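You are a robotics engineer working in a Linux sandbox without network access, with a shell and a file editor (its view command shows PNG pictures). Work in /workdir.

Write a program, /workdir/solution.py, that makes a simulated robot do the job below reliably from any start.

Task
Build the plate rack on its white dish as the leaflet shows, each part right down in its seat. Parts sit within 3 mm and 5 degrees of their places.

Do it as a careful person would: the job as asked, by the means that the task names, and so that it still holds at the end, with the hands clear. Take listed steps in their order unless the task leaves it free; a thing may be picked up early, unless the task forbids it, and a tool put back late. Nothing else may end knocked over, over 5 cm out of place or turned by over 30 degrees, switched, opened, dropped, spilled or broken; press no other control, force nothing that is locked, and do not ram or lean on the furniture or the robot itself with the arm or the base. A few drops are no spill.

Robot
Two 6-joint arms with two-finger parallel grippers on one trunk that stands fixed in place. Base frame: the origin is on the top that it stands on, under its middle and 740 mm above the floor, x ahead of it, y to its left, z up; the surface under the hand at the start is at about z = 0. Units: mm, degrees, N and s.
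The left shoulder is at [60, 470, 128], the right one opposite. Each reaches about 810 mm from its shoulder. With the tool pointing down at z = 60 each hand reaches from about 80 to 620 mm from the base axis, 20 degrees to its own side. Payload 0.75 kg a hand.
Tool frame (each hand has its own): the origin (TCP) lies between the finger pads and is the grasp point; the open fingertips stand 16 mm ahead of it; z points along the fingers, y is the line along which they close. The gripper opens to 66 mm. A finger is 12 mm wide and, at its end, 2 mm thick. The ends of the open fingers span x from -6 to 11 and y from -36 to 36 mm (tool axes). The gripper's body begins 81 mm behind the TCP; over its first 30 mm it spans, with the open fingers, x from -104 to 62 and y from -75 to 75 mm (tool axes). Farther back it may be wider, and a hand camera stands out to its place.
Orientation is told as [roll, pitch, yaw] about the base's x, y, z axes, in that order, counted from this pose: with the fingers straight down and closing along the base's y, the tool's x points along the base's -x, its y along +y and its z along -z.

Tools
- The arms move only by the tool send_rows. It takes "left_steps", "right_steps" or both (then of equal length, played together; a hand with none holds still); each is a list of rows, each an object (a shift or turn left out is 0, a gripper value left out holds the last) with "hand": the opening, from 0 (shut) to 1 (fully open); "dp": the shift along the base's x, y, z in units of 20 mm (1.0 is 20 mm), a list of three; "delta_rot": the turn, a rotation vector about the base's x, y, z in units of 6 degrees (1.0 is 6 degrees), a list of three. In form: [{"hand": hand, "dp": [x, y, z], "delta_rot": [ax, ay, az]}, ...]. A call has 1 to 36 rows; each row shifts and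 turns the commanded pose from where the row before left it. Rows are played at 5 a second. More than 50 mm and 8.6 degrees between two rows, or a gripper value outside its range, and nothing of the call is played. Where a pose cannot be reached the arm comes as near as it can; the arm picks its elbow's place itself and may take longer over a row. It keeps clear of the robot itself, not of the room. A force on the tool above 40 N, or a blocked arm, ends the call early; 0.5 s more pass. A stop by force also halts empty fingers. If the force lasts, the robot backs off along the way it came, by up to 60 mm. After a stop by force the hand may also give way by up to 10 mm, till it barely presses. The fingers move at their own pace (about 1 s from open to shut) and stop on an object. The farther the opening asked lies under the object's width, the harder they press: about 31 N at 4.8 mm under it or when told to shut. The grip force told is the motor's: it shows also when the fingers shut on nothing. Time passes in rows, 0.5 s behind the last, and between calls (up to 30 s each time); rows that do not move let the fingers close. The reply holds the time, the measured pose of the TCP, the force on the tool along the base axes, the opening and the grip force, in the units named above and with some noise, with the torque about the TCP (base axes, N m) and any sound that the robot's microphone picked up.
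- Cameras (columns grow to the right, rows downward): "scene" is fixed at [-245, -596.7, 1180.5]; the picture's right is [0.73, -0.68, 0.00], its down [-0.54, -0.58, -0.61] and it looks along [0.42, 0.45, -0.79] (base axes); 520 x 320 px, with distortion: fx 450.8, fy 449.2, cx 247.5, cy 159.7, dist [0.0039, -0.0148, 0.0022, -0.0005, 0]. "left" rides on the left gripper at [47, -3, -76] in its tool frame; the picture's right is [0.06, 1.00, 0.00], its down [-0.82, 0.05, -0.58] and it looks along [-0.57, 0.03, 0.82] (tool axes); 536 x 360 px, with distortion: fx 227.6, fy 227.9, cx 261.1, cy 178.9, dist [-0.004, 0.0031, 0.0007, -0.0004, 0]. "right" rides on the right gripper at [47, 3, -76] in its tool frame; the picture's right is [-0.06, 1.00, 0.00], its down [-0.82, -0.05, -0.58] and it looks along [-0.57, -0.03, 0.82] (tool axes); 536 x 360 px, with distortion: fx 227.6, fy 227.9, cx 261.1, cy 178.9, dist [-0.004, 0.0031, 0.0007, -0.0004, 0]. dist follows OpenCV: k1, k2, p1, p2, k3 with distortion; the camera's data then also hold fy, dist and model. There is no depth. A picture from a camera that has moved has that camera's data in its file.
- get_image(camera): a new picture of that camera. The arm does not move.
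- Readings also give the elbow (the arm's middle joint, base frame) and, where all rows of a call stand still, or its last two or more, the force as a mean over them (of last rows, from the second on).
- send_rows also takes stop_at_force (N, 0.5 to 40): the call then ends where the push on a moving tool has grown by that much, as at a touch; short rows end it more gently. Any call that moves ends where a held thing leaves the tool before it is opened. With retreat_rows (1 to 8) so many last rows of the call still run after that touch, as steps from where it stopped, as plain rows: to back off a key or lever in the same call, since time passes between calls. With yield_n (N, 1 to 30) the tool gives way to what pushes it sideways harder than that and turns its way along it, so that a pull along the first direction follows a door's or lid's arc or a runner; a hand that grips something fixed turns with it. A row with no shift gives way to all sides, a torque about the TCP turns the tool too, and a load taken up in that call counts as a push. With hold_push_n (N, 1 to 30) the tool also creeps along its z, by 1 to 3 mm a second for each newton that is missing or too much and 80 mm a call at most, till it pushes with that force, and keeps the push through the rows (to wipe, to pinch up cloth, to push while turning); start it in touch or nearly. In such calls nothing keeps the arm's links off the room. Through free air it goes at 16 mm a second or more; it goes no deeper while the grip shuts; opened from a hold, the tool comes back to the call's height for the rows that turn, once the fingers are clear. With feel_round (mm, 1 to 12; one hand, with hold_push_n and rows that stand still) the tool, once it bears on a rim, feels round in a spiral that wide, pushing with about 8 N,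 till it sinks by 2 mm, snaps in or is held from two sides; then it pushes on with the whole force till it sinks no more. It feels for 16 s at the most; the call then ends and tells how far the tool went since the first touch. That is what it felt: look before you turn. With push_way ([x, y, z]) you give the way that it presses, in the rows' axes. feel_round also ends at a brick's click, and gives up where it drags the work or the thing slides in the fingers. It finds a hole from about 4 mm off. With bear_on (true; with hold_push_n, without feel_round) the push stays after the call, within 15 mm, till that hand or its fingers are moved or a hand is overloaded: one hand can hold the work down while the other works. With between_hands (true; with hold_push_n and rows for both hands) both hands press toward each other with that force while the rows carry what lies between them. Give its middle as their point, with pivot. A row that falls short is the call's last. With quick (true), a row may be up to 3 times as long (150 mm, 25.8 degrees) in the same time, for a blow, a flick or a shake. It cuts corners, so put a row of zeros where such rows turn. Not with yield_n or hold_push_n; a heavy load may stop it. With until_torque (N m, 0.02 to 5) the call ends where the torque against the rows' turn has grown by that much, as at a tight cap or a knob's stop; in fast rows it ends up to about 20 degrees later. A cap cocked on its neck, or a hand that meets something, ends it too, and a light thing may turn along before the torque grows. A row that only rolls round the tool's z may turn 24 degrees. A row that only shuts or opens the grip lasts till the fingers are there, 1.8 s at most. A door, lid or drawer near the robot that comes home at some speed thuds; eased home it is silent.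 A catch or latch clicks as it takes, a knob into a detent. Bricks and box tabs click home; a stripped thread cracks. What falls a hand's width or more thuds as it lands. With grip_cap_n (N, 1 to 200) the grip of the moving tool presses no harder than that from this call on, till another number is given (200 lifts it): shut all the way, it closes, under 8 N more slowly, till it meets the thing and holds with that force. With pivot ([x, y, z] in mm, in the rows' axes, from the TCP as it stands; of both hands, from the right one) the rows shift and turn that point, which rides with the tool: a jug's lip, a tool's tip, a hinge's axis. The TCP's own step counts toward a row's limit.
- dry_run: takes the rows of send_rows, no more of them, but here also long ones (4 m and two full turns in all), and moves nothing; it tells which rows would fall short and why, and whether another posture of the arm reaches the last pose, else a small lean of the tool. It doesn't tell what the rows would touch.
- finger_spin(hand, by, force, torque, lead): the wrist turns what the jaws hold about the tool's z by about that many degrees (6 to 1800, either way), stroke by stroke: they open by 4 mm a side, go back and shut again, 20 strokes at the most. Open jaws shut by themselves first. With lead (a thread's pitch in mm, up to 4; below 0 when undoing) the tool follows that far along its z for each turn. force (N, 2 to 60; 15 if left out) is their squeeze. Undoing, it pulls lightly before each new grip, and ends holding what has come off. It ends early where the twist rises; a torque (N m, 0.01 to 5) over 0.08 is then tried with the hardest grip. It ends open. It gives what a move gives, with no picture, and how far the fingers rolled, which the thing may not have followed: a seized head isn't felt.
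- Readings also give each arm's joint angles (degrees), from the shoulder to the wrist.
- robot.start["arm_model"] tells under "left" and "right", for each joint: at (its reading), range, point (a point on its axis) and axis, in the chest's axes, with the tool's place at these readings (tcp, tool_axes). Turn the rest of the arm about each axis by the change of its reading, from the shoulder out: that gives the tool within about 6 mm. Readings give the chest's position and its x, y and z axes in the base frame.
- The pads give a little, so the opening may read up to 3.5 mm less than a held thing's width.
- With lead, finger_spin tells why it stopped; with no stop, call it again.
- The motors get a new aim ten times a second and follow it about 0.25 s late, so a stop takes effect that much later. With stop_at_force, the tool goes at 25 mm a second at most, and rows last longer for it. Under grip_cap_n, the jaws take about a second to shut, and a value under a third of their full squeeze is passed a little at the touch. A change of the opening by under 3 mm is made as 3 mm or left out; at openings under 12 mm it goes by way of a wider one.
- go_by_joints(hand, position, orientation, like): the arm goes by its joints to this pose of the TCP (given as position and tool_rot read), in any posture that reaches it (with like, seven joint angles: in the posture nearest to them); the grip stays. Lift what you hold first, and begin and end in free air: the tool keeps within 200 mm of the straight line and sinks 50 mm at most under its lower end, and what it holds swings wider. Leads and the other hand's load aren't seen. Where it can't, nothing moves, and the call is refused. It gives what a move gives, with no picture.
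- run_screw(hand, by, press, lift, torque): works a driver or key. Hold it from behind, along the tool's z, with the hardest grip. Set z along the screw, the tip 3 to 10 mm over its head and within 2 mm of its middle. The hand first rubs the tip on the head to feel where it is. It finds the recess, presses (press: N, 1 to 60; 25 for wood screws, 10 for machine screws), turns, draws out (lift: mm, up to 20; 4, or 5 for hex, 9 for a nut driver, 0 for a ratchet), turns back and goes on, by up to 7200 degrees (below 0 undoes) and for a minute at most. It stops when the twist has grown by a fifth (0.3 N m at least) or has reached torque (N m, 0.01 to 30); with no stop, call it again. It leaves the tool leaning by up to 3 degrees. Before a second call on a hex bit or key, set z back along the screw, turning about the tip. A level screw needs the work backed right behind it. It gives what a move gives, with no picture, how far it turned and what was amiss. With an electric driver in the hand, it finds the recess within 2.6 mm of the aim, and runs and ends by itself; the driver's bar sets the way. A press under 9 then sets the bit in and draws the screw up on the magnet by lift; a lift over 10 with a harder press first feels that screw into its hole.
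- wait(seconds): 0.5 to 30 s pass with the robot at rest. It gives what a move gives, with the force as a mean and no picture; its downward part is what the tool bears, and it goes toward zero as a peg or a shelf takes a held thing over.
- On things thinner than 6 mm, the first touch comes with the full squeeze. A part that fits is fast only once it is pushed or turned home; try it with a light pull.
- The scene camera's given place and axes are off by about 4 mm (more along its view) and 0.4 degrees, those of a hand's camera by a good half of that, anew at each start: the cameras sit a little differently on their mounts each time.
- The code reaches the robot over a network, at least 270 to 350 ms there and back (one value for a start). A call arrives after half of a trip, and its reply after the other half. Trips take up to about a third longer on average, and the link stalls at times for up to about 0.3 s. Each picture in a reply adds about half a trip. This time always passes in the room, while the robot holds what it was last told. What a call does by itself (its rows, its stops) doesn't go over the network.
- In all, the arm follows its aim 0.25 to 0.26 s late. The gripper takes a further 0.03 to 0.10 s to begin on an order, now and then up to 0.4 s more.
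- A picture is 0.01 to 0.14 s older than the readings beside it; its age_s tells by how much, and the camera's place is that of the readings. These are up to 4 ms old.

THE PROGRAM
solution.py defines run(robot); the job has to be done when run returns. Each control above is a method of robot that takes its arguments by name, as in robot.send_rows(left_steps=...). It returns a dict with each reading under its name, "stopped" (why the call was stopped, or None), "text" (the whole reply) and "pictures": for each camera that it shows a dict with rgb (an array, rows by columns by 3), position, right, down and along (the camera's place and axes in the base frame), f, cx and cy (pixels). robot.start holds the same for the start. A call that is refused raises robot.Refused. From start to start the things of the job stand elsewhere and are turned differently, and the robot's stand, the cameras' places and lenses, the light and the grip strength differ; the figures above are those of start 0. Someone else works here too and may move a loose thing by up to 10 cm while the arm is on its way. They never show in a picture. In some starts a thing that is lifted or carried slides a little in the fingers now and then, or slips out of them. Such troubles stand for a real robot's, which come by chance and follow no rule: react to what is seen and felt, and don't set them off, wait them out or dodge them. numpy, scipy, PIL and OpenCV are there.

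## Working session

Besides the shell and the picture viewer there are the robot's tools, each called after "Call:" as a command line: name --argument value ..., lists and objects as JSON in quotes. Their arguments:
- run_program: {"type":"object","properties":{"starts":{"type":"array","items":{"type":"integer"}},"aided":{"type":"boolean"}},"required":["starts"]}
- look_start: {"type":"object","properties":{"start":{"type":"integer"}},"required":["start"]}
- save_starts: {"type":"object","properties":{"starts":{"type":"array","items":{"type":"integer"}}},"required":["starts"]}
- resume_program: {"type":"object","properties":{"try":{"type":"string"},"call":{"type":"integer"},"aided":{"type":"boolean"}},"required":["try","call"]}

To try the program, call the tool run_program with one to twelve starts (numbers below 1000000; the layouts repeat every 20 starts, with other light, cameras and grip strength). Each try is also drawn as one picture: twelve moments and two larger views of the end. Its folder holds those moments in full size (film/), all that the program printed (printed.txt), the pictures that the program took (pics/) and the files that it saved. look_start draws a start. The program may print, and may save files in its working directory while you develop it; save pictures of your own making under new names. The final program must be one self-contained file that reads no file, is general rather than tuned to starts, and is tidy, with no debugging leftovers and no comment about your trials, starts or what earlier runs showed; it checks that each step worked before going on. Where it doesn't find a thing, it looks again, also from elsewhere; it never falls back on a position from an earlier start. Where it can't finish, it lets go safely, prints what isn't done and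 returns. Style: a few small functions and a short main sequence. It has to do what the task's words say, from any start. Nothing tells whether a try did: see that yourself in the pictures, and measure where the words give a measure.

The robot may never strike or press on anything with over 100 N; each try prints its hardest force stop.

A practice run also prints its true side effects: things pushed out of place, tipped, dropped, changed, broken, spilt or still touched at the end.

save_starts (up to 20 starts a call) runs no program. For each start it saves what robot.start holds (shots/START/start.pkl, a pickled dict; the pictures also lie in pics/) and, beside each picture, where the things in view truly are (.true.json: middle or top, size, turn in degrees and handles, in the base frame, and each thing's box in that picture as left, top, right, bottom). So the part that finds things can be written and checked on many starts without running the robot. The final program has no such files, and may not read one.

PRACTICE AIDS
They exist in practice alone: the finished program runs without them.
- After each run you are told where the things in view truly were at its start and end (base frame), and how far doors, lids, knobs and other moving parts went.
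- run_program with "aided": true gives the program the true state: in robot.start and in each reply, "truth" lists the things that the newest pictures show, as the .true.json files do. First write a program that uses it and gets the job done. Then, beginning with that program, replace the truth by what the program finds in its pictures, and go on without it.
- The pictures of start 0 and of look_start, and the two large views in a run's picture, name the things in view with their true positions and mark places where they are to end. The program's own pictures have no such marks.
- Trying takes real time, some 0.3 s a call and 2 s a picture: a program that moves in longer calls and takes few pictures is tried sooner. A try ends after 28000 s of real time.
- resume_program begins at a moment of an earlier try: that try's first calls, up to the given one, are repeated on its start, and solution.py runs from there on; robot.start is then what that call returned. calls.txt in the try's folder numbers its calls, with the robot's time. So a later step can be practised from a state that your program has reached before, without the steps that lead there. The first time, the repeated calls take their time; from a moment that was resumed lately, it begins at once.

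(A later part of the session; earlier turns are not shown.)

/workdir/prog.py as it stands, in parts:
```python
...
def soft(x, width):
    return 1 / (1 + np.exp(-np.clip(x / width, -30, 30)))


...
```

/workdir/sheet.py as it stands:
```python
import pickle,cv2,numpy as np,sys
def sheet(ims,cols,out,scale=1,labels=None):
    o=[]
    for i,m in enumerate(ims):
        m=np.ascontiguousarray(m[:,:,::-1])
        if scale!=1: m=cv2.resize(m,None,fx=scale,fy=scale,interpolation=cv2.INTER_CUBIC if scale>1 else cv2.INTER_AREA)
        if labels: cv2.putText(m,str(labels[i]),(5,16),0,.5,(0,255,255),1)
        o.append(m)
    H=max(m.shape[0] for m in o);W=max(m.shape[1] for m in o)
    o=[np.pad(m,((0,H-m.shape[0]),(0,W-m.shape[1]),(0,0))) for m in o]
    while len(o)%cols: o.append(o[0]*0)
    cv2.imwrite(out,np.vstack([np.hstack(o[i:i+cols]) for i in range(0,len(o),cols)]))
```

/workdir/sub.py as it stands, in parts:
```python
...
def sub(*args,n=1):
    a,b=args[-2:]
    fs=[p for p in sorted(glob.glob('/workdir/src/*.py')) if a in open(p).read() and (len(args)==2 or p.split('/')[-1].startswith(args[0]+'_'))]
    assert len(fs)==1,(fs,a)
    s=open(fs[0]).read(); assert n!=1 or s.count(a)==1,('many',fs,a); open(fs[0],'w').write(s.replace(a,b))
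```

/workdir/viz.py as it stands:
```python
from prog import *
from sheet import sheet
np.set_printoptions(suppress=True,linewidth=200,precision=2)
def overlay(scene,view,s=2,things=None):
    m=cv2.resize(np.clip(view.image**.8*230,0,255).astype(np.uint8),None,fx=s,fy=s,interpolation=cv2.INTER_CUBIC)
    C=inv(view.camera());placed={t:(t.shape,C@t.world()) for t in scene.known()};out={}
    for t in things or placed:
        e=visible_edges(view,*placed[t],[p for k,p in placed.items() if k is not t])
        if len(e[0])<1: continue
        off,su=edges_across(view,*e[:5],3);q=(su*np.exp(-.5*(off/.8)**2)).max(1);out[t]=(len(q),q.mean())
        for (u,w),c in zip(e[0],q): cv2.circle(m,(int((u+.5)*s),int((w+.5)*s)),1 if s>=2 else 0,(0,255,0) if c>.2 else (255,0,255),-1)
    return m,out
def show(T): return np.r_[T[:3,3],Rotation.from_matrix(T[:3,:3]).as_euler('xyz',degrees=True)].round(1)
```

```bash
cd /workdir && cat src/g_skills.py src/z_debug.py
```

```text
# ---------------------------------------------------------------- choosing a move

Move = namedtuple("Move", "arm part take_turn grip seat set_turn")


def withdrawal(shape, in_hand):
    """How far the tool has to go back for its fingertips to be clear of a part that is at this pose in it."""
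    points = apply(in_hand, shape.edges[:, :3])
    return 28 - points[abs(points[:, 0]) < 20, 2].min(initial=10)


def roomiest(points, tool, width):
    """The most room that the fingers can have round this width and among these points, and the opening for it."""
    return max((min((opening - width) / 2, *(clearance(points, tool @ at(z=-back), opening) for back in (0, 20))),
                opening) for opening in np.minimum(width + np.array([16, 12, 8]), FULL_OPENING))


def easiest_turn(arm, kind, T, grip, points, lift):
    """The cost and the turn for gripping a part that is at T; the cost is infinite if there is no way."""
    best, back = (np.inf, None), at(z=-withdrawal(SHAPES[kind], inv(grip.tool)) - 20)
    for turn in turns_of(kind):
        tool = T @ turn @ grip.tool
        q = arm.solve(tool) if tool[2, 2] < -0.42 else None
        if q is not None and all(arm.solve(away, seed=q) is not None for away in (raised(tool, lift), tool @ back)):
            room = roomiest(points, tool, grip.width)[0]
            if room > 1.5:
                best = min(best, (0.7 * (8 - room) + 0.5 * abs(q[5]) + abs(q[3]) + 4 * max(0, 1 - q[2]), turn), key=first)
    return best


def plan(scene, parts, seat, source=None):
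    """The easiest move that brings one of these parts from its place, or from a source seat, into the seat."""
    best, kind = (np.inf, None), seat.kind
    for (rank, grip), arm in product(enumerate(GRIPS[kind]), scene.arms):
        cost = 0.5 * rank + seat.setbacks * RANDOM.random()
        if cost < best[0]:
            set_cost, set_turn = easiest_turn(arm, kind, seat.place(), grip, obstacles(scene, *parts), seat.overlook())
            for part in parts if cost + set_cost < best[0] else []:
                T = source.place() if source else part.T
                if not (grip.for_fallen and upright(kind, T)):
                    take_cost, take_turn = easiest_turn(arm, kind, T, grip, obstacles(scene, part), LIFT)
                    move = Move(arm, part, take_turn, grip, seat, set_turn)
                    best = min(best, (cost + set_cost + take_cost, move), key=first)
    return best[1]


def rests(scene, kind):
    """Free places on the board where a block can be stood, upright or on its end, for a new grip."""
    shape, points = SHAPES[kind], apply(inv(scene.board), obstacles(scene))
    for x, y, yaw in RANDOM.uniform((-100, -400, 0), (180, 400, 360), (0 if kind in SLENDER else 5000, 3)):
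        T = at(x, y, yaw=yaw) @ resting(kind, 0, RANDOM.choice([0, 90]))
        if (on_board(*apply(T, shape.edges[:, :3]).T[:2]).all()
                and box_distance(apply(inv(T), points[points[:, 2] > 0]), shape.boxes).min() > 45):
            yield Seat.on(scene.dish, kind, 0, inv(scene.dish.T) @ scene.board @ T)


def next_move(scene, seat):
    """A move into this seat; or else to a halfway place from where there is one; or else a quarter turn upright."""
    done = scene.rack[:scene.rack.index(seat)]
    parts = [part for part in scene.known() if part.kind == seat.kind and part.seat not in done]
    parts = [part for part in parts if not part.seat and np.linalg.norm((part.T - seat.place())[:2, 3]) < 70] or parts
    move, righting = plan(scene, parts, seat), None
    if move:
        return move
    free = [other for other in scene.seats(seat.kind)[::-1] if not other.part and other is not seat]
    for halfway in chain(free, islice(rests(scene, seat.kind), 200)):
        move = plan(scene, parts, halfway)
        if move and plan(scene, [move.part], seat, halfway):
            return move
        if move and halfway.place()[2, 2] > move.part.T[2, 2] + 0.5:
            righting = move
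    if not righting:
        raise Trouble(f"no arm can bring a {seat.kind} to its seat")
    return righting


# ---------------------------------------------------------------- taking and setting parts

LIFT = 48
NUDGES = [(0, 0), (0, 0), (0, 1.2), (0, -1.2), (1.5, 0.6), (-1.5, -0.6), (1.5, -1.2), (-1.5, 1.2)]


def approach(scene, move):
    """Brings the open fingers round a part, by sight."""
    arm, part, hold = move.arm, move.part, move.take_turn @ move.grip.tool
    clear = withdrawal(part.shape, inv(hold))
    make_way(scene, arm)
    arm.set_opening(FULL_OPENING)
    travel(scene, arm, part.T @ hold @ at(z=-clear - 20))
    look(scene, arm, part, 2)
    arm.move = move
    arm.set_opening(roomiest(obstacles(scene, part), part.T @ hold, move.grip.width)[1])
    for back in (clear, 0):
        arm.settle(part.T @ hold @ at(z=-back), within=1.3)
        look(scene, arm, part, 0.3)
    arm.settle(part.T @ hold, within=1.3)


def grasp(scene, move):
    """Shuts the fingers on a part, whose own frame is then turned to suit the grip, and notes where it was."""
    arm, part, grip = move.arm, move.part, move.grip
    arm.close()
    if arm.opening < EMPTY or abs(arm.opening - grip.width + 1.5) > 3:
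        raise Trouble(f"the fingers shut to {arm.opening} mm on the {part.kind}")
    misses = [(seat.depth, *seat.miss(part)) for seat in scene.seats(part.kind)]
    sunk = max([0] + [depth - above for depth, beside, above in misses if beside < 8])
    arm.origin = Seat.on(scene.dish, part.kind, sunk, inv(scene.dish.T) @ part.T @ move.take_turn)
    off = twist_of(inv(arm.tool()) @ part.T @ move.take_turn @ grip.tool) * (1, 0, 1, part.kind == "hoop", 1, 0)
    part.unseat()
    scene.put(part, pose_of(off) @ inv(grip.tool), spread(0.5, 0.5, grip.tool), holder=arm)
    arm.held, arm.load = part, WEIGHTS[part.kind]


def lift(scene, arm):
    """Lifts the held part free and checks that it is still held well."""
    part = arm.held
    arm.slide(raised(arm.tool(), max(LIFT, arm.origin.depth + 20)), speed=6)
    look(scene, arm, part, 1.3)
    slip = twist_of(inv(PADS) @ part.T @ arm.move.grip.tool @ PADS)
    if np.linalg.norm(slip[:3]) > 10 or np.linalg.norm(slip[3:]) > np.radians(12):
        raise Trouble(f"the {part.kind} has slipped in the fingers")


def over(seat, turn, part, height, nudge=(0, 0)):
    """The tool pose that holds a part this high over its seat."""
    return at(*nudge, height) @ seat.place() @ turn @ inv(part.T)


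def lower(arm, goal):
    """Lowers the tool till it is at the goal or sinks no more."""
    for _ in range(4):
        before = arm.tool()[2, 3]
        arm.slide(goal, speed=2.5)
        if arm.tool()[2, 3] - goal[2, 3] < 1.2 or before - arm.tool()[2, 3] < 0.8:
            return


def thread_in(scene, arm, seat, turn, nudge):
    """Lowers a slender part all the way, but only once its feet are seen to have entered."""
    part = arm.held
    arm.slide(over(seat, turn, part, seat.depth - 11, nudge), speed=2.5)
    look(scene, arm, part, 0.5)
    LOG('entered', np.round(seat.miss(part), 1), seat.depth)
    if seat.miss(part)[1] < seat.depth - 4:
        lower(arm, over(seat, turn, part, 0))


def press_in(arm, seat, turn):
    """Lowers a block, and feels for the way in as long as that gets it deeper."""
    part, above = arm.held, np.inf
    lower(arm, over(seat, turn, part, -2))
    while seat.depth and 3.5 < seat.miss(part)[1] < above - 2:
        above = seat.miss(part)[1]
        arm.feel_down()
        LOG('felt', np.round(seat.miss(part), 1))


def insert(scene, arm, seat, turn):
    """Brings the held part over a seat, lines it up by sight and lowers it in."""
    part = arm.held
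    travel(scene, arm, over(seat, turn, part, seat.overlook()))
    look(scene, arm, part, 1)
    if seat in scene.rack:
        scene.lose_if_gone(scene.dish)
    if clearance(obstacles(scene), over(seat, turn, part, 0), arm.opening) < 0.5:
        raise Trouble(f"the {part.kind} is held so that the hand has no room at its seat")
    for nudge in NUDGES:
        for height in (12, 5):
            arm.settle(over(seat, turn, part, seat.depth + height, nudge), apply(part.T, FEET[part.kind]))
            look(scene, arm, part, 0.2)
        arm.settle(over(seat, turn, part, seat.depth + 5, nudge), apply(part.T, FEET[part.kind]))
        if part.kind in SLENDER and seat.depth > 11:
            thread_in(scene, arm, seat, turn, nudge)
        else:
            press_in(arm, seat, turn)
        look(scene, arm, part, 1)
        LOG('after lower', np.round(seat.miss(part), 1))
        if seat.miss(part)[1] < max(5, seat.depth / 4):
            return
        arm.slide(raised(arm.tool(), max(5, seat.depth + 12 - seat.miss(part)[1])))
        scene.drift(arm, 0, 2.5)
        look(scene, arm, part, 1)
    raise Trouble(f"the {part.kind} does not go into its seat")


def let_go(scene, arm):
    """Opens the fingers as far as there is room, and backs away."""
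    part, width = arm.move.part, arm.move.grip.width
    if arm.held:
        scene.put(part, part.world(), spread(1, 1), part)
        if part.kind == "hoop":
            arm.ease_grip()
    arm.held, arm.load, arm.move = None, 0.0, None
    arm.set_opening(roomiest(obstacles(scene, part), arm.tool(), width)[1])
    arm.slide(arm.tool() @ at(z=-withdrawal(part.shape, inv(arm.tool()) @ part.T) - 20))
    arm.set_opening(FULL_OPENING)


def carry_out(scene, move):
    """Takes a part, sets it upright in its seat, lets go and looks whether it sits well."""
    arm, part, seat = move.arm, move.part, move.seat
    approach(scene, move)
    beside, above = seat.miss(part)
    grasp(scene, move)
    if beside > 6 or above > 3:
        lift(scene, arm)
        insert(scene, arm, seat, move.set_turn)
    seated = over(seat, seat.turn_for(part), part, 0)
    arm.settle(raised(seated, arm.tool()[2, 3] - seated[2, 3]), within=1.0 if part.kind == "hoop" else 2.5)
    let_go(scene, arm)
    scene.put_in(part, seat)
    look(scene, arm, part, 0)
    if seat in scene.rack:
        seat.check()


def free_hand(scene, arm):
    """After a setback: puts back what is still held, or else lowers it till it touches, and lets go."""
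    part = arm.move.part
    if arm.held:
        arm.close()
        try:
            if arm.opening >= EMPTY:
                insert(scene, arm, arm.origin, at())
        except Trouble:
            if arm.opening >= EMPTY:
                arm.touch_down(280, 4, 12)
    fell = arm.held and arm.opening < EMPTY
    try:
        let_go(scene, arm)
    finally:
        part.lose()
        part.T = OUT_OF_THE_WAY @ part.T if fell else part.T


# ---------------------------------------------------------------- the job

THINGS = ["dish", *STANDS, "cup", "divider"] + ["rail", "bar"] * 2 + ["hoop"] * 6 + ["peg"] * 4


def recover(scene):
    """Frees the hands, and looks for all parts whose place is no longer known."""
    for arm in scene.arms:
        if arm.move:
            free_hand(scene, arm)
    for thing in scene.things:
        if thing.lost:
            find(scene, thing)


def fill(scene, seat):
    """Makes moves till the seat has its part, trying anew after each setback."""
    for _ in range(10 - seat.setbacks):
        if seat.part:
            return
        try:
            recover(scene)
            carry_out(scene, next_move(scene, seat))
        except Trouble as trouble:
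            print(f"Setback: {trouble}.")
            seat.setbacks += 1
    if not seat.part:
        raise Impasse(f"a {seat.kind} could not be set")


def inspect(scene):
    """Looks the rack over from both sides, and frees each seat whose slender part no longer sits well."""
    seats = [seat for seat in scene.rack if seat.part and seat.kind in SLENDER]
    for seat in seats:
        scene.put_in(seat.part, seat)
    views_from(scene, lookouts(scene.arms, RACK_LOOKOUTS))
    for seat in seats:
        try:
            seat.check()
        except Trouble as trouble:
            print(f"Setback: {trouble}.")
            seat.setbacks += 1


def build(scene):
    """Fills the seats in the leaflet's order, with an inspection after each kind of slender part."""
    for kind in SLENDER:
        last = max(k for k, seat in enumerate(scene.rack) if seat.kind == kind)
        while not all(seat.part for seat in scene.rack[:last + 1]):
            for seat in scene.rack[:last + 1]:
                fill(scene, seat)
            inspect(scene)


def finish(scene):
    """Frees the hands, moves them clear and tells what isn't done."""
    for arm in sorted(scene.arms, key=lambda arm: not arm.move):
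        try:
            if arm.move:
                free_hand(scene, arm)
            park(scene, arm)
        except Trouble as trouble:
            print(f"The {arm.side} arm is not parked: {trouble}.")
    undone = [seat.kind for seat in scene.rack if not seat.part or seat.part.lost or max(seat.miss(seat.part)) > 3]
    print("Not in its seat: " + ", ".join(undone) + "." if undone else "The rack is built.")


def LOG(*a):
    pass


def run(robot):
    scene = Scene(robot, THINGS)
    try:
        survey(scene)
        build(scene)
    except (Trouble, Impasse, robot.Refused) as trouble:
        print(f"Giving up: {trouble}.")
    finish(scene)
import pickle, traceback, time, os, sys, json
np.set_printoptions(suppress=True, linewidth=220, precision=1)
import warnings; warnings.filterwarnings('ignore', 'Gimbal')
class Rec:
    def __init__(s, robot): s.r = robot; s.start = robot.start; s.Refused = robot.Refused; s.n = 0; s.log = []; s.truth = robot.start.get('truth'); s.clock = 0
    def __getattr__(s, name):
        f = getattr(s.r, name)
        def g(**kw):
            out = f(**kw); s.n += 1
            o = {k: v for k, v in out.items() if k not in ('pictures', 'text')}
            o['pictures'] = {c: {k: v for k, v in p.items() if k != 'rgb'} for c, p in out.get('pictures', {}).items()}
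            if out.get('stopped') or 'sound' in out.get('text', '') or 'heard' in out.get('text', ''): LOG('!!', out.get('stopped'), [l for l in out['text'].splitlines() if 'sound' in l or 'heard' in l])
            s.log.append((name, kw, o)); s.clock = out.get('clock', s.clock)
            if name == 'get_image': s.truth = out.get('truth')
            return out
        return g
    def __reduce__(s): return (dict, ())
import types
_m = types.ModuleType('prog'); sys.modules['prog'] = _m
for _c in (Scene, Thing, Arm, Shape, Seat, View, Grip, Move): _c.__module__ = 'prog'; setattr(_m, _c.__name__, _c)
REC = None; LF = None; DS = []
def LOG(*a):
    print('%4d %5.0f' % (REC.n, REC.clock), *[show(x) if getattr(x, 'shape', 0) == (4, 4) else x for x in a], file=LF, flush=True)
def show(T): return np.r_[T[:3, 3], Rotation.from_matrix(T[:3, :3]).as_euler('xyz', degrees=True)].round(1)
def overlay(scene, view, s=2):
    m = cv2.resize(np.clip(view.image ** .8 * 230, 0, 255).astype(np.uint8), None, fx=s, fy=s, interpolation=cv2.INTER_CUBIC)
    C = inv(view.camera()); placed = {t: (t.shape, C @ t.world()) for t in scene.known()}; out = {}
    for t in placed:
        e = visible_edges(view, *placed[t], [p for k, p in placed.items() if k is not t])
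        if len(e[0]) < 1: continue
        off, su = edges_across(view, *e[:5], 3); q = (su * np.exp(-.5 * (off / .8) ** 2)).max(1); out[t] = (len(q), q.mean())
        for (u, w), c in zip(e[0], q): cv2.circle(m, (int((u + .5) * s), int((w + .5) * s)), 1, (0, 255, 0) if c > .2 else (255, 0, 255), -1)
    return m, out
NAMES = dict(bar='cross bar', rail='long rail', hoop='plate hoop', peg='glass peg', cup='cutlery cup', divider='cup divider')
def true_of(scene, t):
    tr = REC.truth
    if not tr or t.kind not in NAMES: return ''
    tr = tr['things'] if isinstance(tr, dict) else tr
    D = at(305.5, 0, 16) @ inv(scene.dish.T); c = apply(D @ t.world(), t.shape.size * (0, 0, .5))
    c0 = [x for x in tr if x['name'] == NAMES[t.kind]]
    if not c0: return ''
    x = min(c0, key=lambda x: np.linalg.norm(c - x['centre']))
    return 'true %s yaw %s tilt %s err %s' % (np.array(x['centre']), x['yaw'], x['tilt'], (c - x['centre']).round(1))
LAST = []
_picture = Arm.picture
def _pic(arm): LAST[:] = [_picture(arm)]; return LAST[0]
Arm.picture = _pic
def report(scene, part=None, shift=0):
    v = LAST.pop(); arm = v.arm
    m, out = overlay(scene, v); cv2.putText(m, str(REC.n), (8, 30), 0, 1, (255, 255, 0), 2)
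    cv2.imwrite('ov_%04d.jpg' % REC.n, m[:, :, ::-1], [1, 88])
    LOG('look', arm.side[0], show(arm.tool()), 'op', arm.opening, ' '.join('%s%s:%d/%.2f' % (t.kind[:3], '' if t.matched else '?', *x) for t, x in out.items() if x[0] > 40 or t is part))
    if part: LOG('    ', part.kind, 'held' if part.holder else '', show(part.T), 'dish:', show(inv(scene.dish.T) @ part.world()), true_of(scene, part))
    DS.append(dict(n=REC.n, shift=shift, lens={k: x for k, x in v.lens.items() if k != 'rgb'}, side=arm.side, opening=arm.opening, tool=arm.tool(), mount=arm.mount(), white=arm.white,
                   things=[(t.kind, t.world(), t.holder is arm, t is part, t.matched) for t in scene.known()], truth=REC.truth))
_look = look
def look(scene, arm, part, shift):
    LAST.clear()
    try: return _look(scene, arm, part, shift)
    finally:
        if LAST: report(scene, part, shift)
_views_from = views_from
def views_from(scene, spots):
    out = []
    for spot in spots:
        LAST.clear(); out += _views_from(scene, [spot])
        if LAST and not scene.dish.lost: report(scene)
    return out
def logged(name):
    f = globals()[name]
    def g(*a, **k):
        LOG('>', name)
        try: return f(*a, **k)
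        except Trouble as e: LOG('TROUBLE in', name, e); raise
    globals()[name] = g
for _n in ('approach', 'grasp', 'lift', 'insert', 'let_go', 'free_hand', 'find', 'inspect', 'next_move'): logged(_n)
_carry_out = carry_out
def carry_out(scene, move):
    LOG('=== move', move.seat.kind, scene.rack.index(move.seat) if move.seat in scene.rack else show(move.seat.place()), move.arm.side, 'grip', [g is move.grip for g in GRIPS[move.seat.kind]].index(True))
    try: return _carry_out(scene, move)
    except Trouble as e: LOG('SETBACK', e); raise
_recover = recover
def recover(scene):
    if not any(a.move for a in scene.arms): pickle.dump(scene, open('snap_%04d.pkl' % REC.n, 'wb'))
    return _recover(scene)
_ease = Arm.ease_grip; VAR = [0]
def _eg(arm):
    VAR[0] += 1
    if VAR[0] % 2:
        arm.send([{"hand": 0.0}] * 3, grip_cap_n=1); o = arm.opening
        arm.send([{"hand": (arm.opening + 3.2) / FULL_OPENING}] * 2, grip_cap_n=200); LOG('ease B', o, arm.opening)
    else: _ease(arm); LOG('ease A', arm.opening)
Arm.ease_grip = _eg
_run = run
RESUME = None
def run(robot):
    global REC, LF
    REC = Rec(robot); LF = open('log.txt', 'w'); t0 = time.process_time()
    try:
        if RESUME:
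            scene = pickle.load(open(RESUME, 'rb')); REC.n = int(RESUME[-8:-4])
            for a in scene.arms: a.robot = REC
            if not hasattr(scene, 'board'): scene.board = scene.dish.T
            for t in scene.things: t.shape = SHAPES[t.kind]
            try: build(scene)
            except (Trouble, Impasse) as e: print('Giving up', e)
            finish(scene)
        else: _run(REC)
    except Exception as e:
        LOG(traceback.format_exc()); print('EXC', REC.n, repr(e))
    finally:
        pickle.dump(REC.log, open('rec.pkl', 'wb')); pickle.dump(DS, open('ds.pkl', 'wb')); print('calls', REC.n, 'clock', REC.clock, 'cpu', round(time.process_time() - t0))
```

```bash
cd /workdir && ls runs | tail -30 && ls runs/018_start38 | grep -v -E '^(ov_|snap_)' && cat hp.py && cat lg.sh && cat build.py sub.py
```

```text
012_start7
013_start3
013_start7
014_start3
014_start7
015_start7
016_start1
016_start2
016_start3
016_start4
016_start5
016_start6
016_start8
016_start9
017_start0
017_start10
017_start14
017_start3
018_start22
018_start24
018_start27
018_start28
018_start31
018_start32
018_start33
018_start34
018_start36
018_start37
018_start38
018_start39
calls.txt
ds.pkl
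film
film.png
log.txt
pics
printed.txt
rec.pkl
solution.py
# history of true poses of things that are in the rack
import sys,pickle,numpy as np
name=sys.argv[1]
for run in sys.argv[2:]:
    L=pickle.load(open(f'/workdir/runs/{run}/rec.pkl','rb'));H={}
    for n,(c,kw,o) in enumerate(L,1):
        tr=o.get('truth')
        if c!='get_image' or not tr: continue
        for x in (tr['things'] if isinstance(tr,dict) else tr):
            if name in x['name']:
                p=x['centre']
                if 200<p[0]<400 and -170<p[1]<150 and p[2]<106:
                    k=(round((p[1]+35.5)/30),round(p[0]/40));v=(p[0],p[1],p[2],x['tilt'])
                    if not H.setdefault(k,[]) or H[k][-1][1]!=v: H[k].append((n,v))
    print(run)
    for k in sorted(H): print('  ',k,' '.join('%d:%s'%(n,'/'.join('%g'%a for a in v)) for n,v in H[k]))
#!/bin/bash
# lg.sh run from to : compact log (S=1 shows settles, L=1 shows look scores)
grep -v -e '^  File' -e '^    ' runs/$1/log.txt | awk -v a=${2:-0} -v b=${3:-99999} '$1>=a && $1<=b' | { [ -n "$S" ] && cat || grep -v ' settle '; } | { [ -n "$L" ] && cat || sed -e 's/\( op [0-9.]*\) .*/\1/'; } | sed -e 's/  */ /g' -e 's/\[ /[/g' -e 's/; the commanded pose is now the measured one//' -e 's/the left tool went since the first touch//' -e "s/'hold_push_n': 9, 'push_way': .0, 0, -1., //" -e 's/^ //' -e 's/\. / /g' -e 's/\.\]/]/g' | awk '/ look /{if(p)print p; p=$0; next} {if(p && ($3 ~ /^(hoop|peg|bar|rail|cup|divider)$/)){$1="";$2="";print p $0; p=""} else {if(p)print p; p=""; print}} END{if(p)print p}' | cut -c1-${W:-210}
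import glob,sys
parts=sorted(glob.glob('/workdir/src/[a-y]*_*.py'))
s=''.join(open(p).read() for p in parts).rstrip()+'\n'
open('/workdir/prog.py','w').write(s)
if len(sys.argv)>1:
    if sys.argv[1]=='debug': s+='\n\n'+open('/workdir/src/z_debug.py').read()
    if len(sys.argv)>2: s=s.replace('RESUME = None','RESUME = %r'%('/workdir/runs/%s/snap_%04d.pkl'%(sys.argv[2],int(sys.argv[3]))))
    open('/workdir/solution.py','w').write(s)
print(len(s.splitlines()),'lines')
import glob
def sub(*args,n=1):
    a,b=args[-2:]
    fs=[p for p in sorted(glob.glob('/workdir/src/*.py')) if a in open(p).read() and (len(args)==2 or p.split('/')[-1].startswith(args[0]+'_'))]
    assert len(fs)==1,(fs,a)
    s=open(fs[0]).read(); assert n!=1 or s.count(a)==1,('many',fs,a); open(fs[0],'w').write(s.replace(a,b))
```

```bash
cd /workdir && python hp.py hoop 018_start31 018_start32 018_start34 018_start37 018_start38 018_start39 | cut -c1-330
```

```text
018_start31
   (0, 8) 177:306/-36/103/1 184:305/-35/103/0 395:305/-35/104/0 399:305/-35/103/0 411:306/-35/103/0 451:306/-35/104/0 455:306/-35/103/0 510:305/-35/103/0 535:305/-35/104/0 539:305/-35/103/0
   (1, 8) 207:305/-5/104/0 212:305/-5/103/0 395:305/-5/104/0 399:305/-5/103/0 451:305/-5/104/0 455:305/-5/103/0 535:305/-5/104/0 539:305/-5/103/0
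   (2, 8) 233:305/25/104/0 239:305/25/103/0 395:305/25/104/0 399:305/25/103/0 451:305/25/104/0 455:305/24/103/0 481:305/25/103/0 510:305/24/103/0 535:305/24/104/0 539:305/24/103/0 569:305/25/103/0
   (3, 8) 265:305/56/103/2 296:305/58/103/4 311:305/55/103/0 392:305/54/103/0 451:305/54/104/0 455:305/54/103/0 535:305/54/104/0 539:305/54/103/0
   (4, 8) 335:305/84/103/1 340:305/85/103/0 395:305/84/103/0 451:305/84/104/0 455:305/84/103/0 535:305/84/104/0 539:305/84/103/0
   (5, 8) 360:305/115/105/1 366:305/115/103/0 451:305/114/103/0
018_start32
   (0, 8) 163:305/-33/103/3 179:305/-35/103/0 499:305/-36/103/0
   (1, 8) 202:305/-6/105/0 209:305/-6/103/0 277:305/-5/103/0 499:305/-6/103/0
   (2, 8) 230:306/25/104/1 236:305/24/103/0 277:305/25/103/0 456:305/24/103/0
   (3, 8) 256:305/55/104/0 262:306/56/103/3 277:305/56/103/2 394:305/55/103/0 508:305/54/103/0
   (4, 8) 301:306/85/105/1 307:305/84/103/0
   (5, 8) 330:305/115/105/1 335:305/113/103/3 351:305/115/103/0
018_start34
   (0, 8) 206:305/-36/104/0 212:305/-35/103/0 260:305/-36/103/0 297:305/-35/103/0 554:305/-35/104/0 558:305/-35/103/0
   (1, 8) 232:306/-5/104/0 237:306/-5/103/0 415:305/-6/103/2 421:305/-2/103/4 438:306/-7/103/2 488:306/-5/103/0
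   (2, 8) 260:305/24/103/1 266:305/26/103/2 297:305/25/103/0 421:305/27/103/3 460:306/24/103/0 585:306/25/103/0 587:306/25/104/0 591:306/25/103/0 644:306/24/103/0
   (3, 8) 318:306/55/104/0 323:306/55/103/0 587:306/55/104/0 591:306/55/103/0 644:305/55/103/0 650:306/55/103/0 653:305/55/103/0 657:306/55/103/0
   (4, 8) 346:305/85/104/0 352:305/85/103/0 587:305/85/104/0 591:305/85/103/0
   (5, 8) 375:305/115/104/0 380:305/115/103/0 587:305/115/104/0 591:305/115/103/0
018_start37
   (0, 8) 168:305/-35/103/0 434:305/-36/104/0 438:305/-36/103/0 512:305/-36/104/0 516:305/-36/103/0
   (1, 8) 195:305/-6/103/0 201:305/-5/103/0 434:305/-5/104/0 438:305/-6/103/0 457:305/-5/103/0 512:305/-6/104/0 516:305/-6/103/0
   (2, 8) 225:306/25/104/0 231:305/25/103/0 434:305/24/104/0 438:305/24/103/0 512:305/24/104/0 516:305/24/103/0
   (3, 8) 251:306/55/105/0 256:306/55/103/0 434:306/55/104/0 438:306/54/103/0 457:306/55/103/0 512:306/54/103/0
   (4, 8) 278:306/85/104/0 284:306/85/103/0 434:306/84/104/0 438:306/84/103/0 459:306/85/103/0 512:305/84/103/0 550:306/84/103/0
   (5, 8) 310:306/113/103/3 325:306/115/103/0 434:306/115/104/0 438:306/114/103/0 459:306/115/103/0 512:306/114/103/0
018_start38
   (0, 8) 266:307/-37/105/0 272:307/-37/103/0 429:306/-37/103/0 498:307/-37/103/0 546:306/-37/103/0
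   (1, 8) 297:307/-7/103/0 413:306/-7/103/0 516:307/-7/103/0 563:306/-7/103/0 630:306/-6/103/0 686:306/-7/103/0 690:306/-6/103/0 777:306/-7/103/0
   (2, 8) 328:307/21/103/1 336:307/21/103/3 352:307/23/103/0 563:306/23/103/0
   (3, 8) 377:307/53/104/0 383:307/53/103/0
   (4, 8) 408:307/83/104/0 413:307/81/103/2 429:307/83/103/0 579:306/83/103/0 600:307/83/103/0 603:306/83/103/0 618:307/83/103/0 630:306/83/103/0 659:307/83/103/0 686:306/83/103/0 728:307/83/103/0
   (5, 8) 455:307/113/105/0 460:307/110/103/3 475:308/113/103/0 546:307/113/103/0
018_start39
   (0, 8) 161:305/-37/103/2 168:306/-36/103/0
   (1, 8) 188:305/-5/104/0 193:305/-5/103/0 394:305/-6/103/0 463:306/-6/103/0
   (2, 8) 213:305/25/105/1 219:305/24/103/0 451:306/24/103/0
   (3, 8) 240:305/55/104/1 245:305/56/103/2 260:305/52/103/4 274:305/55/103/0 474:306/55/103/0
   (4, 8) 296:305/85/104/0 302:305/84/103/0 474:306/84/103/0
   (5, 8) 325:305/112/103/3 361:306/115/103/0
```

```bash
cd /workdir && export OMP_NUM_THREADS=1 && cat x2.py && python x2.py 018_start27 018_start31 | cut -c1-200 | head -70
```

```text
from rp2 import *
for run in sys.argv[1:]:
    r=Run(run); kind=None; cnt=0
    for l in r.log:
        if '=== move' in l: w=l.split(); kind=w[4]; side=w[-3]; cnt=0
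        if 'entered' in l and cnt<3:
            n=int(l[:4]); cnt+=1
            idx=[k for k in range(n-1,-1,-1) if r.rec[k][0]=='send_rows'][:2]
            a,b=r.rec[idx[1]][2],r.rec[idx[0]][2]
            cmd=20*np.sum([x.get('dp',[0,0,0]) for x in r.rec[idx[0]][1][side+'_steps']],0)
            g=lambda o,k:np.array(o[side+'_'+k])
            print(run[-2:],n,kind[:3],side[0],l.split('entered')[1][:12],'cmd',cmd.round(1),'d',(g(b,'position')-g(a,'position')).round(1),'rot',(g(b,'tool_rot')-g(a,'tool_rot')).round(1),'F',g(a,'ft_force'),g(b,'ft_force'))
27 153 hoo l  [1.1 9.1] 2 cmd [ -3.6  -1.5 -15.4] d [ -1.7   0.2 -16.8] rot [ 0.2 -0.5 -1. ] F [ 0.2 -1.   1.7] [ 2.  -1.8  1.1]
27 183 hoo l  [ 7. 19.] 2 cmd [ -0.3  -2.2 -30.7] d [-2.6 -4.3 -7.2] rot [-1.3 -0.1 -0.1] F [ 2.4 -5.   0.9] [-0.1 -2.2 10.4]
27 196 hoo l  [ 7.6 18.9] cmd [  0.4  -1.6 -31.3] d [-0.1 -4.5 -8.3] rot [-1.5  0.   0.2] F [ 2.7 -4.8  0.6] [ 1.8 -3.3 10.8]
27 205 hoo l  [ 6.2 19.1] cmd [ -0.3   0.  -15.9] d [ 1.2 -4.4 -7.8] rot [-1.6  0.1  0.3] F [ 0.3 -0.3  1.7] [ 1.3 -3.7  9.6]
31 175 hoo l  [ 1.1 11.2] cmd [  1.   -3.2 -33. ] d [ -0.7  -0.3 -16.9] rot [-0.1  0.  -0.4] F [ 3.  -5.2  0.7] [ 0.4 -0.7  0.7]
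31 205 hoo l  [0.5 9.4] 2 cmd [  0.4  -1.7 -31.6] d [ -0.8   0.4 -17.6] rot [-0.1  0.   0. ] F [ 2.9 -3.1  0.3] [ 0.5 -1.   1.6]
31 231 hoo l  [ 0.9 11.8] cmd [ -2.3   1.  -21.2] d [ -0.8  -1.  -14.8] rot [ 0.1 -0.6 -0.5] F [-1.9  3.4 -1. ] [ 0.3 -0.1  1.3]
31 258 hoo l  [ 0.2 10. ] cmd [ -0.5  -0.5 -15.9] d [ -0.2  -0.3 -16.4] rot [-0.1  0.1 -0.5] F [ 0.9 -0.5  1.3] [-0.1  0.2  1.6]
31 332 hoo l  [0.2 9.8] 2 cmd [ -3.4   0.9 -21.9] d [ -1.3  -0.3 -18.1] rot [ 0.3 -0.2 -0.3] F [-2.5  2.4 -1.1] [-0.2 -0.3  0.4]
31 358 hoo l  [ 0.5 10.8] cmd [  0.    0.1 -15.9] d [  0.8   0.3 -15.4] rot [ 0.2 -0.1 -0.4] F [ 0.7 -0.5  1.1] [0.5 0.5 1.8]
31 392 peg r  [ 1.3 10.6] cmd [  0.1  -0.2 -16.3] d [  0.2   0.6 -13.6] rot [ 0.  -0.3  0.1] F [-0.1  1.1  1.5] [0.1 2.2 1.5]
31 422 peg l  [ 1.4 10.8] cmd [  0.4  -0.4 -27.5] d [  1.9   0.9 -14.6] rot [-0.2 -0.2  0.6] F [ 1.6 -2.9 -0.9] [ 1.7 -1.3  2. ]
31 448 peg r  [1.3 9.3] 2 cmd [ -1.1   0.5 -16.7] d [  0.    1.4 -16.8] rot [-0.3  0.3  0. ] F [0.3 0.  0.5] [0.  1.1 2.4]
31 478 peg l  [1.2 8.8] 2 cmd [ -0.   -0.9 -23.5] d [  1.6  -1.2 -15.4] rot [-0.3  0.   0.1] F [ 2.  -2.6  0.8] [-0.1  0.3  1.8]
31 507 peg r  [1.1 9.8] 2 cmd [  0.9   0.8 -30.1] d [  0.9   1.2 -13.7] rot [-0.1 -0.1 -0.1] F [3.4 5.1 0.7] [0.6 1.2 1.9]
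31 532 peg r  [ 1.9 10.7] cmd [ -0.5   0.6 -20.4] d [  0.1   1.4 -14.4] rot [-0.2 -0.3 -0.5] F [0.4 1.7 0.8] [0.4 1.7 2.4]
31 593 div r  [ 0.7 69.6] cmd [  1.    1.5 -26.8] d [ -0.3  -0.9 -17.5] rot [-0.1 -0.1 -0.2] F [3.1 3.1 0.7] [0.3 0.4 1.3]
```

```bash
cd /workdir && export OMP_NUM_THREADS=1 && cp -r src old/src_g && cat > e1.py <<'EOF'
from sub import sub
sub('''    grey = neutral * soft(green - 0.18, 0.03)
    white = np.maximum(soft(image.min(axis=2) - 0.42, 0.05) * (1 - wood), 0.8 * grey)
    mirror = 0.62 * soft(red - 0.12, 0.025) * (1 - grey) + grey
''','''    white = np.maximum(soft(image.min(axis=2) - 0.42, 0.05) * (1 - wood), 0.8 * lit * neutral)
    grey = lit * soft(0.25 * green + 0.01 - abs(red - blue), 0.02)
    mirror = np.maximum(grey, 0.75 * soft(red - 0.12, 0.025))
''')
sub('''    neutral = soft(0.15 * green + 0.015 - abs(red - blue), 0.012) * (1 - teal)
''','''    lit, neutral = soft(green - 0.18, 0.03) * (1 - teal), soft(0.15 * green + 0.015 - abs(red - blue), 0.012)
''')
EOF
python e1.py && python build.py && cat x7.py rp2.py
```

```text
1559 lines
"""replay of all moves of a kind; prints in-hand drift and errors"""
from rp2 import *
kind=sys.argv[1]; _fs=Scene.follow_slip; ev=[]
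def fs(sc,view,part):
    T=part.T.copy(); _fs(sc,view,part)
    if not np.allclose(T,part.T): ev.append('SLIP')
Scene.follow_slip=fs
allz=[]
for run in sys.argv[2:]:
    r=Run('018_start'+run)
    for n,k in r.moves:
        if r.log[k].split()[4]!=kind: continue
        s=''; ev.clear(); z=[]; g=[]
        for m,sc,part,phase,tr in r.play(n):
            if phase in('lift','insert') and len(z)<5:
                e=r.err(sc,part); z.append(e[2]); s+=' %d(%.1f %.1f %.1f)'%(m,*e)+''.join(ev); ev.clear()
            if tr: s+=' %d TROUBLE'%m
        if z:
            allz.append(z[:4])
            if 'SLIP' in s or 'TROU' in s or np.abs(z[:4]).max()>2.5 or os.environ.get('V'): print(run,s)
a=np.array([z for z in allz if len(z)==4]); print(len(a),'z mean',a.mean(0).round(2),'sd',a.std(0).round(2))
"""replay of recorded looks of one move through the present tracker"""
from viz import *
import prog,pickle,glob,re,sys,time,types,os,warnings
warnings.simplefilter('ignore')
NAMES = dict(bar='cross bar', rail='long rail', hoop='plate hoop', peg='glass peg', cup='cutlery cup', divider='cup divider')
class Run:
    def __init__(s,run):
        s.run=run;s.dir=f'/workdir/runs/{run}/';s.rec=pickle.load(open(s.dir+'rec.pkl','rb'))
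        s.log=[l.rstrip() for l in open(s.dir+'log.txt') if l[:4].strip().isdigit()]
        s.first=1
        idx=[i for i,(n,kw,o) in enumerate(s.rec,1) if n=='get_image']
        fs=sorted(glob.glob(s.dir+'pics/*.png'),key=lambda f:int(f.split('/')[-1].split('_')[0]))
        s.pics=dict(zip(idx,fs[-len(idx):]));s.ds={e['n']:e for e in pickle.load(open(s.dir+'ds.pkl','rb'))}
        s.moves=[(int(l[:4]),k) for k,l in enumerate(s.log) if '=== move' in l]
    def get_image(s,camera):
        p=dict(s.rec[s.n-1][2]['pictures'][camera]);p['rgb']=cv2.imread(s.pics[s.n])[:,:,::-1].copy();return {'pictures':{camera:p}}
    def sync(s,sc,n):
        s.n=n
        for k in range(n-1,-1,-1):
            if s.rec[k][0]=='send_rows':
                for a in sc.arms: a.read(s.rec[k][2])
                return
    def err(s,sc,t):
        tr=s.rec[s.n-1][2].get('truth');tr=tr['things'] if isinstance(tr,dict) else tr or []
        D=at(305.5,0,16)@inv(sc.dish.T);c=apply(D@t.world(),t.shape.size*(0,0,.5))
        return min([c-x['centre'] for x in tr if x['name']==NAMES[t.kind]] or [c*np.nan],key=np.linalg.norm)
    def scene(s,n):
        ns=max(int(f[-8:-4]) for f in glob.glob(s.dir+'snap_*.pkl') if int(f[-8:-4])<=n)
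        sc=pickle.load(open(s.dir+'snap_%04d.pkl'%ns,'rb'))
        for a in sc.arms: a.robot=s;a.close=lambda:None
        for t in sc.things: t.shape=SHAPES[t.kind]
        return sc,ns
    def play(s,n,cb=None):
        """yields (n, scene, part, phase, trouble) after each look of the move that began at call n"""
        k=[k for m,k in s.moves if m==n][0];sc,ns=s.scene(n)
        if ns!=n: return
        w=s.log[k].split();kind=w[4];arm=sc.arms[w[-3]=='right']
        phase=None;cnt=0;part=None;seat=sc.rack[int(w[5])] if w[5].isdigit() else None
        for l in s.log[k+1:]:
            m=int(l[:4]);w=l.split()
            if 'SETBACK' in l or 'next_move' in l or 'inspect' in l: break
            if w[2]=='>':
                phase=w[3];cnt=0;s.sync(sc,m+(w[3]=='grasp'))
                if phase=='grasp':
                    held=next((T for j in sorted(s.ds) if j>m for kd,T,h,ip,_ in s.ds[j]['things'] if h),None)
                    if held is None: return
                    j=min(j for j in s.ds if j>m and any(x[2] for x in s.ds[j]['things']));inh=inv(s.ds[j]['tool'])@held
                    turn=min(turns_of(kind),key=lambda u:np.linalg.norm(inv(arm.tool())@part.T@u-inh))
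                    grip=min(GRIPS[kind],key=lambda g:np.linalg.norm(twist_of(inv(arm.tool())@part.T@turn@g.tool)*(1,1,1,100,100,100)))
                    arm.move=Move(arm,part,turn,grip,seat,None);prog.grasp(sc,arm.move)
                if phase=='let_go':
                    sc.put(part,part.world(),spread(1,1),part);arm.held,arm.load,arm.move=None,0.,None
                    if seat is None: return
                    sc.put_in(part,seat)
            elif w[2]=='look':
                s.sync(sc,m);e=s.ds[m]
                if part is None:
                    T=[T for kd,T,h,ip,_ in e['things'] if ip]
                    if not T: return
                    part=min([t for t in sc.known() if t.kind==kind],key=lambda t:np.linalg.norm((t.T-T[0])[:3,3]))
                shift=1.3 if phase=='lift' else e.get('shift',{'approach':[2,.3,.3],'lift':[1],'insert':[1,.2,.2,.5,1,1,.2,.2,.5,1,1]+[.5]*50,'let_go':[0]}[phase][cnt]);cnt+=1
                tr=None
                try: prog.look(sc,arm,part,shift)
                except Trouble as t: tr=t
                yield m,sc,part,phase,tr
                if tr: return
if __name__=='__main__':
    r=Run(sys.argv[1])
    for n in map(int,sys.argv[2:]):
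        for m,sc,part,phase,tr in r.play(n):
            print(m,phase,part.kind,show(part.T),'err',r.err(sc,part).round(1),' '.join(t.kind[:3]+('' if t.matched else '?')+str(t.samples) for t in sc.known() if t.samples>=12),tr or '')
```

```bash
cd /workdir && export OMP_NUM_THREADS=1 && grep -h -B0 -E 'SETBACK|=== move' runs/018_start24/log.txt | head -30; echo; grep -h -E 'SETBACK|=== move' runs/018_start28/log.txt | head -30; for r in runs/018_*; do echo $r; cat $r/printed.txt | cut -c1-150; done
```

```text
  26    63 === move bar 0 left grip 1
--
  56   161 === move bar 1 left grip 3
--
  83   222 === move rail 2 right grip 0
--
 114   290 === move rail 3 right grip 3
--
 142   345 === move hoop 4 left grip 0
--
 174   411 === move hoop 5 left grip 0
--
 204   469 === move hoop 6 left grip 0
--
 232   522 === move hoop 7 left grip 0
--
 260   576 === move hoop 8 left grip 0
--
 363   751 SETBACK the hoop does not go into its seat
--
 415   877 === move hoop 8 left grip 0
--
 418   892 SETBACK the hoop is not seen where it should be
--
 426   914 === move hoop 8 left grip 0
--
 428   923 SETBACK the hoop is not seen where it should be
--
 436   946 === move hoop 8 left grip 0
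--

  26    66 === move bar 0 left grip 1
  55   164 === move bar 1 left grip 0
  80   222 === move rail 2 right grip 0
 107   284 === move rail 3 right grip 3
 179   476 === move hoop 4 left grip 0
 209   540 === move hoop 5 left grip 0
 234   592 === move hoop 6 left grip 0
 260   644 === move hoop 7 left grip 0
 262   649 SETBACK the hoop is not seen where it should be
 279   710 === move hoop 7 left grip 0
 294   749 SETBACK the hoop is not seen where it should be
 318   805 === move hoop 7 left grip 0
 325   824 SETBACK the hoop is not seen where it should be
runs/018_start22
Giving up: the divider stand is not found.
Not in its seat: bar, bar, rail, rail, hoop, hoop, hoop, hoop, hoop, hoop, peg, peg, peg, peg, cup, divider.
calls 135 clock 502.6 cpu 86
runs/018_start24
Setback: the hoop does not go into its seat.
Setback: the hoop is not seen where it should be.
Setback: the hoop is not seen where it should be.
Setback: the hoop is not seen where it should be.
Setback: the hoop has left the fingers.
Giving up: the hoop is not found.
Not in its seat: hoop, hoop, peg, peg, peg, peg, cup, divider.
calls 749 clock 1723.3 cpu 363
runs/018_start27
Setback: the hoop does not go into its seat.
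Giving up: the hoop is not found.
Not in its seat: hoop, hoop, hoop, hoop, hoop, peg, peg, peg, peg, cup, divider.
calls 395 clock 985.6 cpu 254
runs/018_start28
Setback: the hoop is not seen where it should be.
Setback: the hoop is not seen where it should be.
Setback: the hoop is not seen where it should be.
Giving up: the hoop is not found.
Not in its seat: hoop, hoop, hoop, peg, peg, peg, peg, cup, divider.
calls 405 clock 1131.9 cpu 249
runs/018_start31
Setback: the hoop is 1.6 mm and 1.9 degrees off its seat.
Setback: the hoop is 1.6 mm and 2.1 degrees off its seat.
Setback: the hoop is 2.7 mm and 3.4 degrees off its seat.
The rack is built.
calls 610 clock 1336.5 cpu 242
runs/018_start32
Setback: the hoop is 2.2 mm and 2.7 degrees off its seat.
Setback: the hoop is 1.8 mm and 2.3 degrees off its seat.
Setback: the hoop is 2.5 mm and 2.4 degrees off its seat.
Setback: the hoop is 4.6 mm and 1.1 degrees off its seat.
Setback: the hoop is 1.7 mm and 2.0 degrees off its seat.
The rack is built.
calls 641 clock 1427.8 cpu 238
runs/018_start33
Setback: the hoop is 1.7 mm and 2.1 degrees off its seat.
Setback: the hoop is 2.9 mm and 2.7 degrees off its seat.
Setback: the hoop is 1.6 mm and 2.1 degrees off its seat.
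Setback: the hoop is 4.4 mm and 0.7 degrees off its seat.
Setback: the peg is not seen where it should be.
Setback: no arm can bring a peg to its seat.
Setback: no arm can bring a peg to its seat.
Setback: no arm can bring a peg to its seat.
Setback: no arm can bring a peg to its seat.
Setback: no arm can bring a peg to its seat.
Setback: no arm can bring a peg to its seat.
Setback: no arm can bring a peg to its seat.
Setback: no arm can bring a peg to its seat.
Setback: no arm can bring a peg to its seat.
Setback: no arm can bring a peg to its seat.
Giving up: a peg could not be set.
Not in its seat: peg, cup, divider.
calls 583 clock 1366.9 cpu 369
runs/018_start34
Setback: the hoop is 1.4 mm and 1.8 degrees off its seat.
Setback: the hoop is 1.5 mm and 2.0 degrees off its seat.
Setback: the hoop is 4.7 mm and 0.8 degrees off its seat.
Setback: the hoop is 2.5 mm and 3.3 degrees off its seat.
Setback: the hoop is 2.5 mm and 3.0 degrees off its seat.
The rack is built.
calls 727 clock 1608.4 cpu 332
runs/018_start36
Setback: the right arm was stopped: stopped in row 12 (right hand): the held thing left the tool; the commanded pose is now the measured one.
Setback: the hoop is 3.0 mm and 2.6 degrees off its seat.
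Setback: the hoop is 2.4 mm and 1.8 degrees off its seat.
Setback: the hoop is 2.2 mm and 2.1 degrees off its seat.
Setback: the hoop is 1.4 mm and 1.9 degrees off its seat.
Setback: the hoop is 4.3 mm and 1.0 degrees off its seat.
The rack is built.
calls 693 clock 1527.5 cpu 244
runs/018_start37
Setback: the hoop is 2.9 mm and 3.0 degrees off its seat.
Setback: the hoop is 2.2 mm and 2.5 degrees off its seat.
The rack is built.
calls 583 clock 1303.4 cpu 228
runs/018_start38
Setback: the right arm stays 3.5 mm off its aim.
Setback: the hoop is 2.6 mm and 2.4 degrees off its seat.
Setback: the hoop is 2.1 mm and 1.8 degrees off its seat.
Setback: the hoop is 3.0 mm and 3.0 degrees off its seat.
Setback: the hoop is 4.3 mm and 0.9 degrees off its seat.
Setback: the hoop is 4.2 mm and 0.4 degrees off its seat.
Setback: the hoop is 3.5 mm and 0.7 degrees off its seat.
The rack is built.
calls 785 clock 1779.7 cpu 264
runs/018_start39
Setback: the hoop is 1.2 mm and 1.9 degrees off its seat.
Setback: the hoop is 3.7 mm and 3.1 degrees off its seat.
Setback: the hoop is 2.0 mm and 2.3 degrees off its seat.
The rack is built.
calls 595 clock 1378.3 cpu 237
```

```bash
cd /workdir && export OMP_NUM_THREADS=1 && python rp2.py 018_start28 260 279 318 | cut -c1-200; python rp2.py 018_start24 260 415 426 | cut -c1-200 | awk 'NR<14 || /not seen/ || NR>40'
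```

```text
262 approach hoop [298.6 222.1  20.    0.1   0.3  -0.2] err [-0.4  0.4  0.3] dis109 hoo169 rai125 bar96 rai149 bar50 hoo95 hoo59 hoo51 hoo33 hoo70 
265 approach hoop [299.  222.1  20.1   0.1   0.2  -0.2] err [-0.4  0.4  0.3] dis79 hoo130 rai120 bar44 rai142 bar49 hoo74 hoo27 hoo32 hoo22 hoo39 
267 approach hoop [299.1 222.   20.    0.1   0.2  -0.2] err [-0.5  0.4  0.2] dis64 hoo81 rai83 bar41 rai138 bar29 hoo69 hoo16 hoo15 hoo18 
270 lift hoop [  -2.4   38.    93.1 -156.8    0.9 -179.8] err [-0.  -0.6 -0.8] dis97 hoo230 rai158 bar51 rai149 bar71 hoo57 hoo78 hoo51 hoo30 hoo99 peg14 
272 insert hoop [  -1.8   40.    92.3 -155.5    0.3 -179.8] err [ 0.5 -1.8 -2.6] dis163 hoo56 peg60 div22 cup16 div25 rai125 bar69 rai152 bar27 hoo56 hoo60 hoo87 hoo92 hoo32 peg16 peg44 peg40 peg36 
274 insert hoop [  -1.6   40.1   92.3 -155.5    0.1 -179.7] err [-0.1 -3.6 -2.3] dis131 hoo54 peg51 div21 cup13 div16 rai117 bar69 rai141 bar27 hoo59 hoo57 hoo76 hoo76 hoo39 peg27 peg44 peg40 peg34 
276 insert hoop [  -1.5   40.1   92.3 -155.5   -0.  -179.7] err [ 0.1 -3.4 -2.3] dis102 hoo50 peg43 div21 div12 rai117 bar68 rai136 bar23 hoo59 hoo54 hoo73 hoo70 hoo40 peg34 peg45 peg41 peg24 
278 insert hoop [  -0.5   40.3   92.2 -155.3   -0.9 -179.7] err [ 0.6 -5.5 -3.2] dis77 hoo43 peg41 div21 div13 rai98 bar68 rai130 bar24 hoo59 hoo51 hoo62 hoo68 hoo41 peg24 peg46 peg41 peg25 
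279 insert hoop [  -0.4   40.8   91.9 -155.    -1.  -179.7] err [ 0.6 -5.4 -3.2] dis77 hoo43 peg41 div21 div13 rai98 bar68 rai131 bar24 hoo58 hoo52 hoo65 hoo78 hoo40 peg30 peg46 peg41 peg25 
281 insert hoop [  -0.6   40.3   92.2 -155.4   -0.9 -179.6] err [ 0.1 -5.  -3.5] dis123 hoo48 peg46 div21 cup13 div17 rai120 bar68 rai140 bar27 hoo56 hoo62 hoo80 hoo90 hoo37 peg23 peg45 peg40 peg38 
286 insert hoop [  -0.7   40.2   92.2 -155.4   -0.9 -179.6] err [ 0.  -4.7 -3.2] dis127 hoo51 peg53 div21 cup12 div15 rai121 bar68 rai124 bar27 hoo56 hoo63 hoo89 hoo80 hoo37 peg32 peg44 peg40 peg34 
288 insert hoop [  -0.7   40.2   92.2 -155.4   -0.8 -179.6] err [ 0.3 -5.5 -3.9] dis87 hoo51 peg44 div19 rai110 bar69 rai127 bar24 hoo56 hoo61 hoo84 hoo78 hoo42 peg38 peg45 peg41 peg21 
290 insert hoop [   0.6   39.8   92.4 -155.7   -1.2 -179.5] err [-0.3 -8.7 -4.4] dis77 hoo41 peg43 div21 div12 rai101 bar67 rai121 bar24 hoo49 hoo57 hoo66 hoo69 hoo46 peg37 peg46 peg43 peg25 
```

```bash
cd /workdir && export OMP_NUM_THREADS=1 && cat mont.py viz.py | head -60; python mont.py 018_start28 262 281 
```

```text
import sys,cv2,numpy as np
run=sys.argv[1];ims=[cv2.imread(f'/workdir/runs/{run}/ov_{int(n):04d}.jpg') for n in sys.argv[2:]]
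k=2 if len(ims)<=4 else 3
ims+=[0*ims[0]]*(-len(ims)%k)
m=np.vstack([np.hstack(ims[i:i+k]) for i in range(0,len(ims),k)])
s=min(1,1500/m.shape[1]);cv2.imwrite('/workdir/v/m.jpg',cv2.resize(m,None,fx=s,fy=s,interpolation=cv2.INTER_AREA),[1,90])
from prog import *
from sheet import sheet
np.set_printoptions(suppress=True,linewidth=200,precision=2)
def overlay(scene,view,s=2,things=None):
    m=cv2.resize(np.clip(view.image**.8*230,0,255).astype(np.uint8),None,fx=s,fy=s,interpolation=cv2.INTER_CUBIC)
    C=inv(view.camera());placed={t:(t.shape,C@t.world()) for t in scene.known()};out={}
    for t in things or placed:
        e=visible_edges(view,*placed[t],[p for k,p in placed.items() if k is not t])
        if len(e[0])<1: continue
        off,su=edges_across(view,*e[:5],3);q=(su*np.exp(-.5*(off/.8)**2)).max(1);out[t]=(len(q),q.mean())
        for (u,w),c in zip(e[0],q): cv2.circle(m,(int((u+.5)*s),int((w+.5)*s)),1 if s>=2 else 0,(0,255,0) if c>.2 else (255,0,255),-1)
    return m,out
def show(T): return np.r_[T[:3,3],Rotation.from_matrix(T[:3,:3]).as_euler('xyz',degrees=True)].round(1)[ WARN:0@0.020] global loadsave.cpp:275 findDecoder imread_('/workdir/runs/018_start28/ov_0281.jpg'): can't open/read file: check file path/integrity
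Traceback (most recent call last):
  File "/workdir/mont.py", line 5, in <module>
    m=np.vstack([np.hstack(ims[i:i+k]) for i in range(0,len(ims),k)])
                 ~~~~~~~~~^^^^^^^^^^^^
ValueError: all the input arrays must have same number of dimensions, but the array at index 0 has 3 dimension(s) and the array at index 1 has 1 dimension(s)
```

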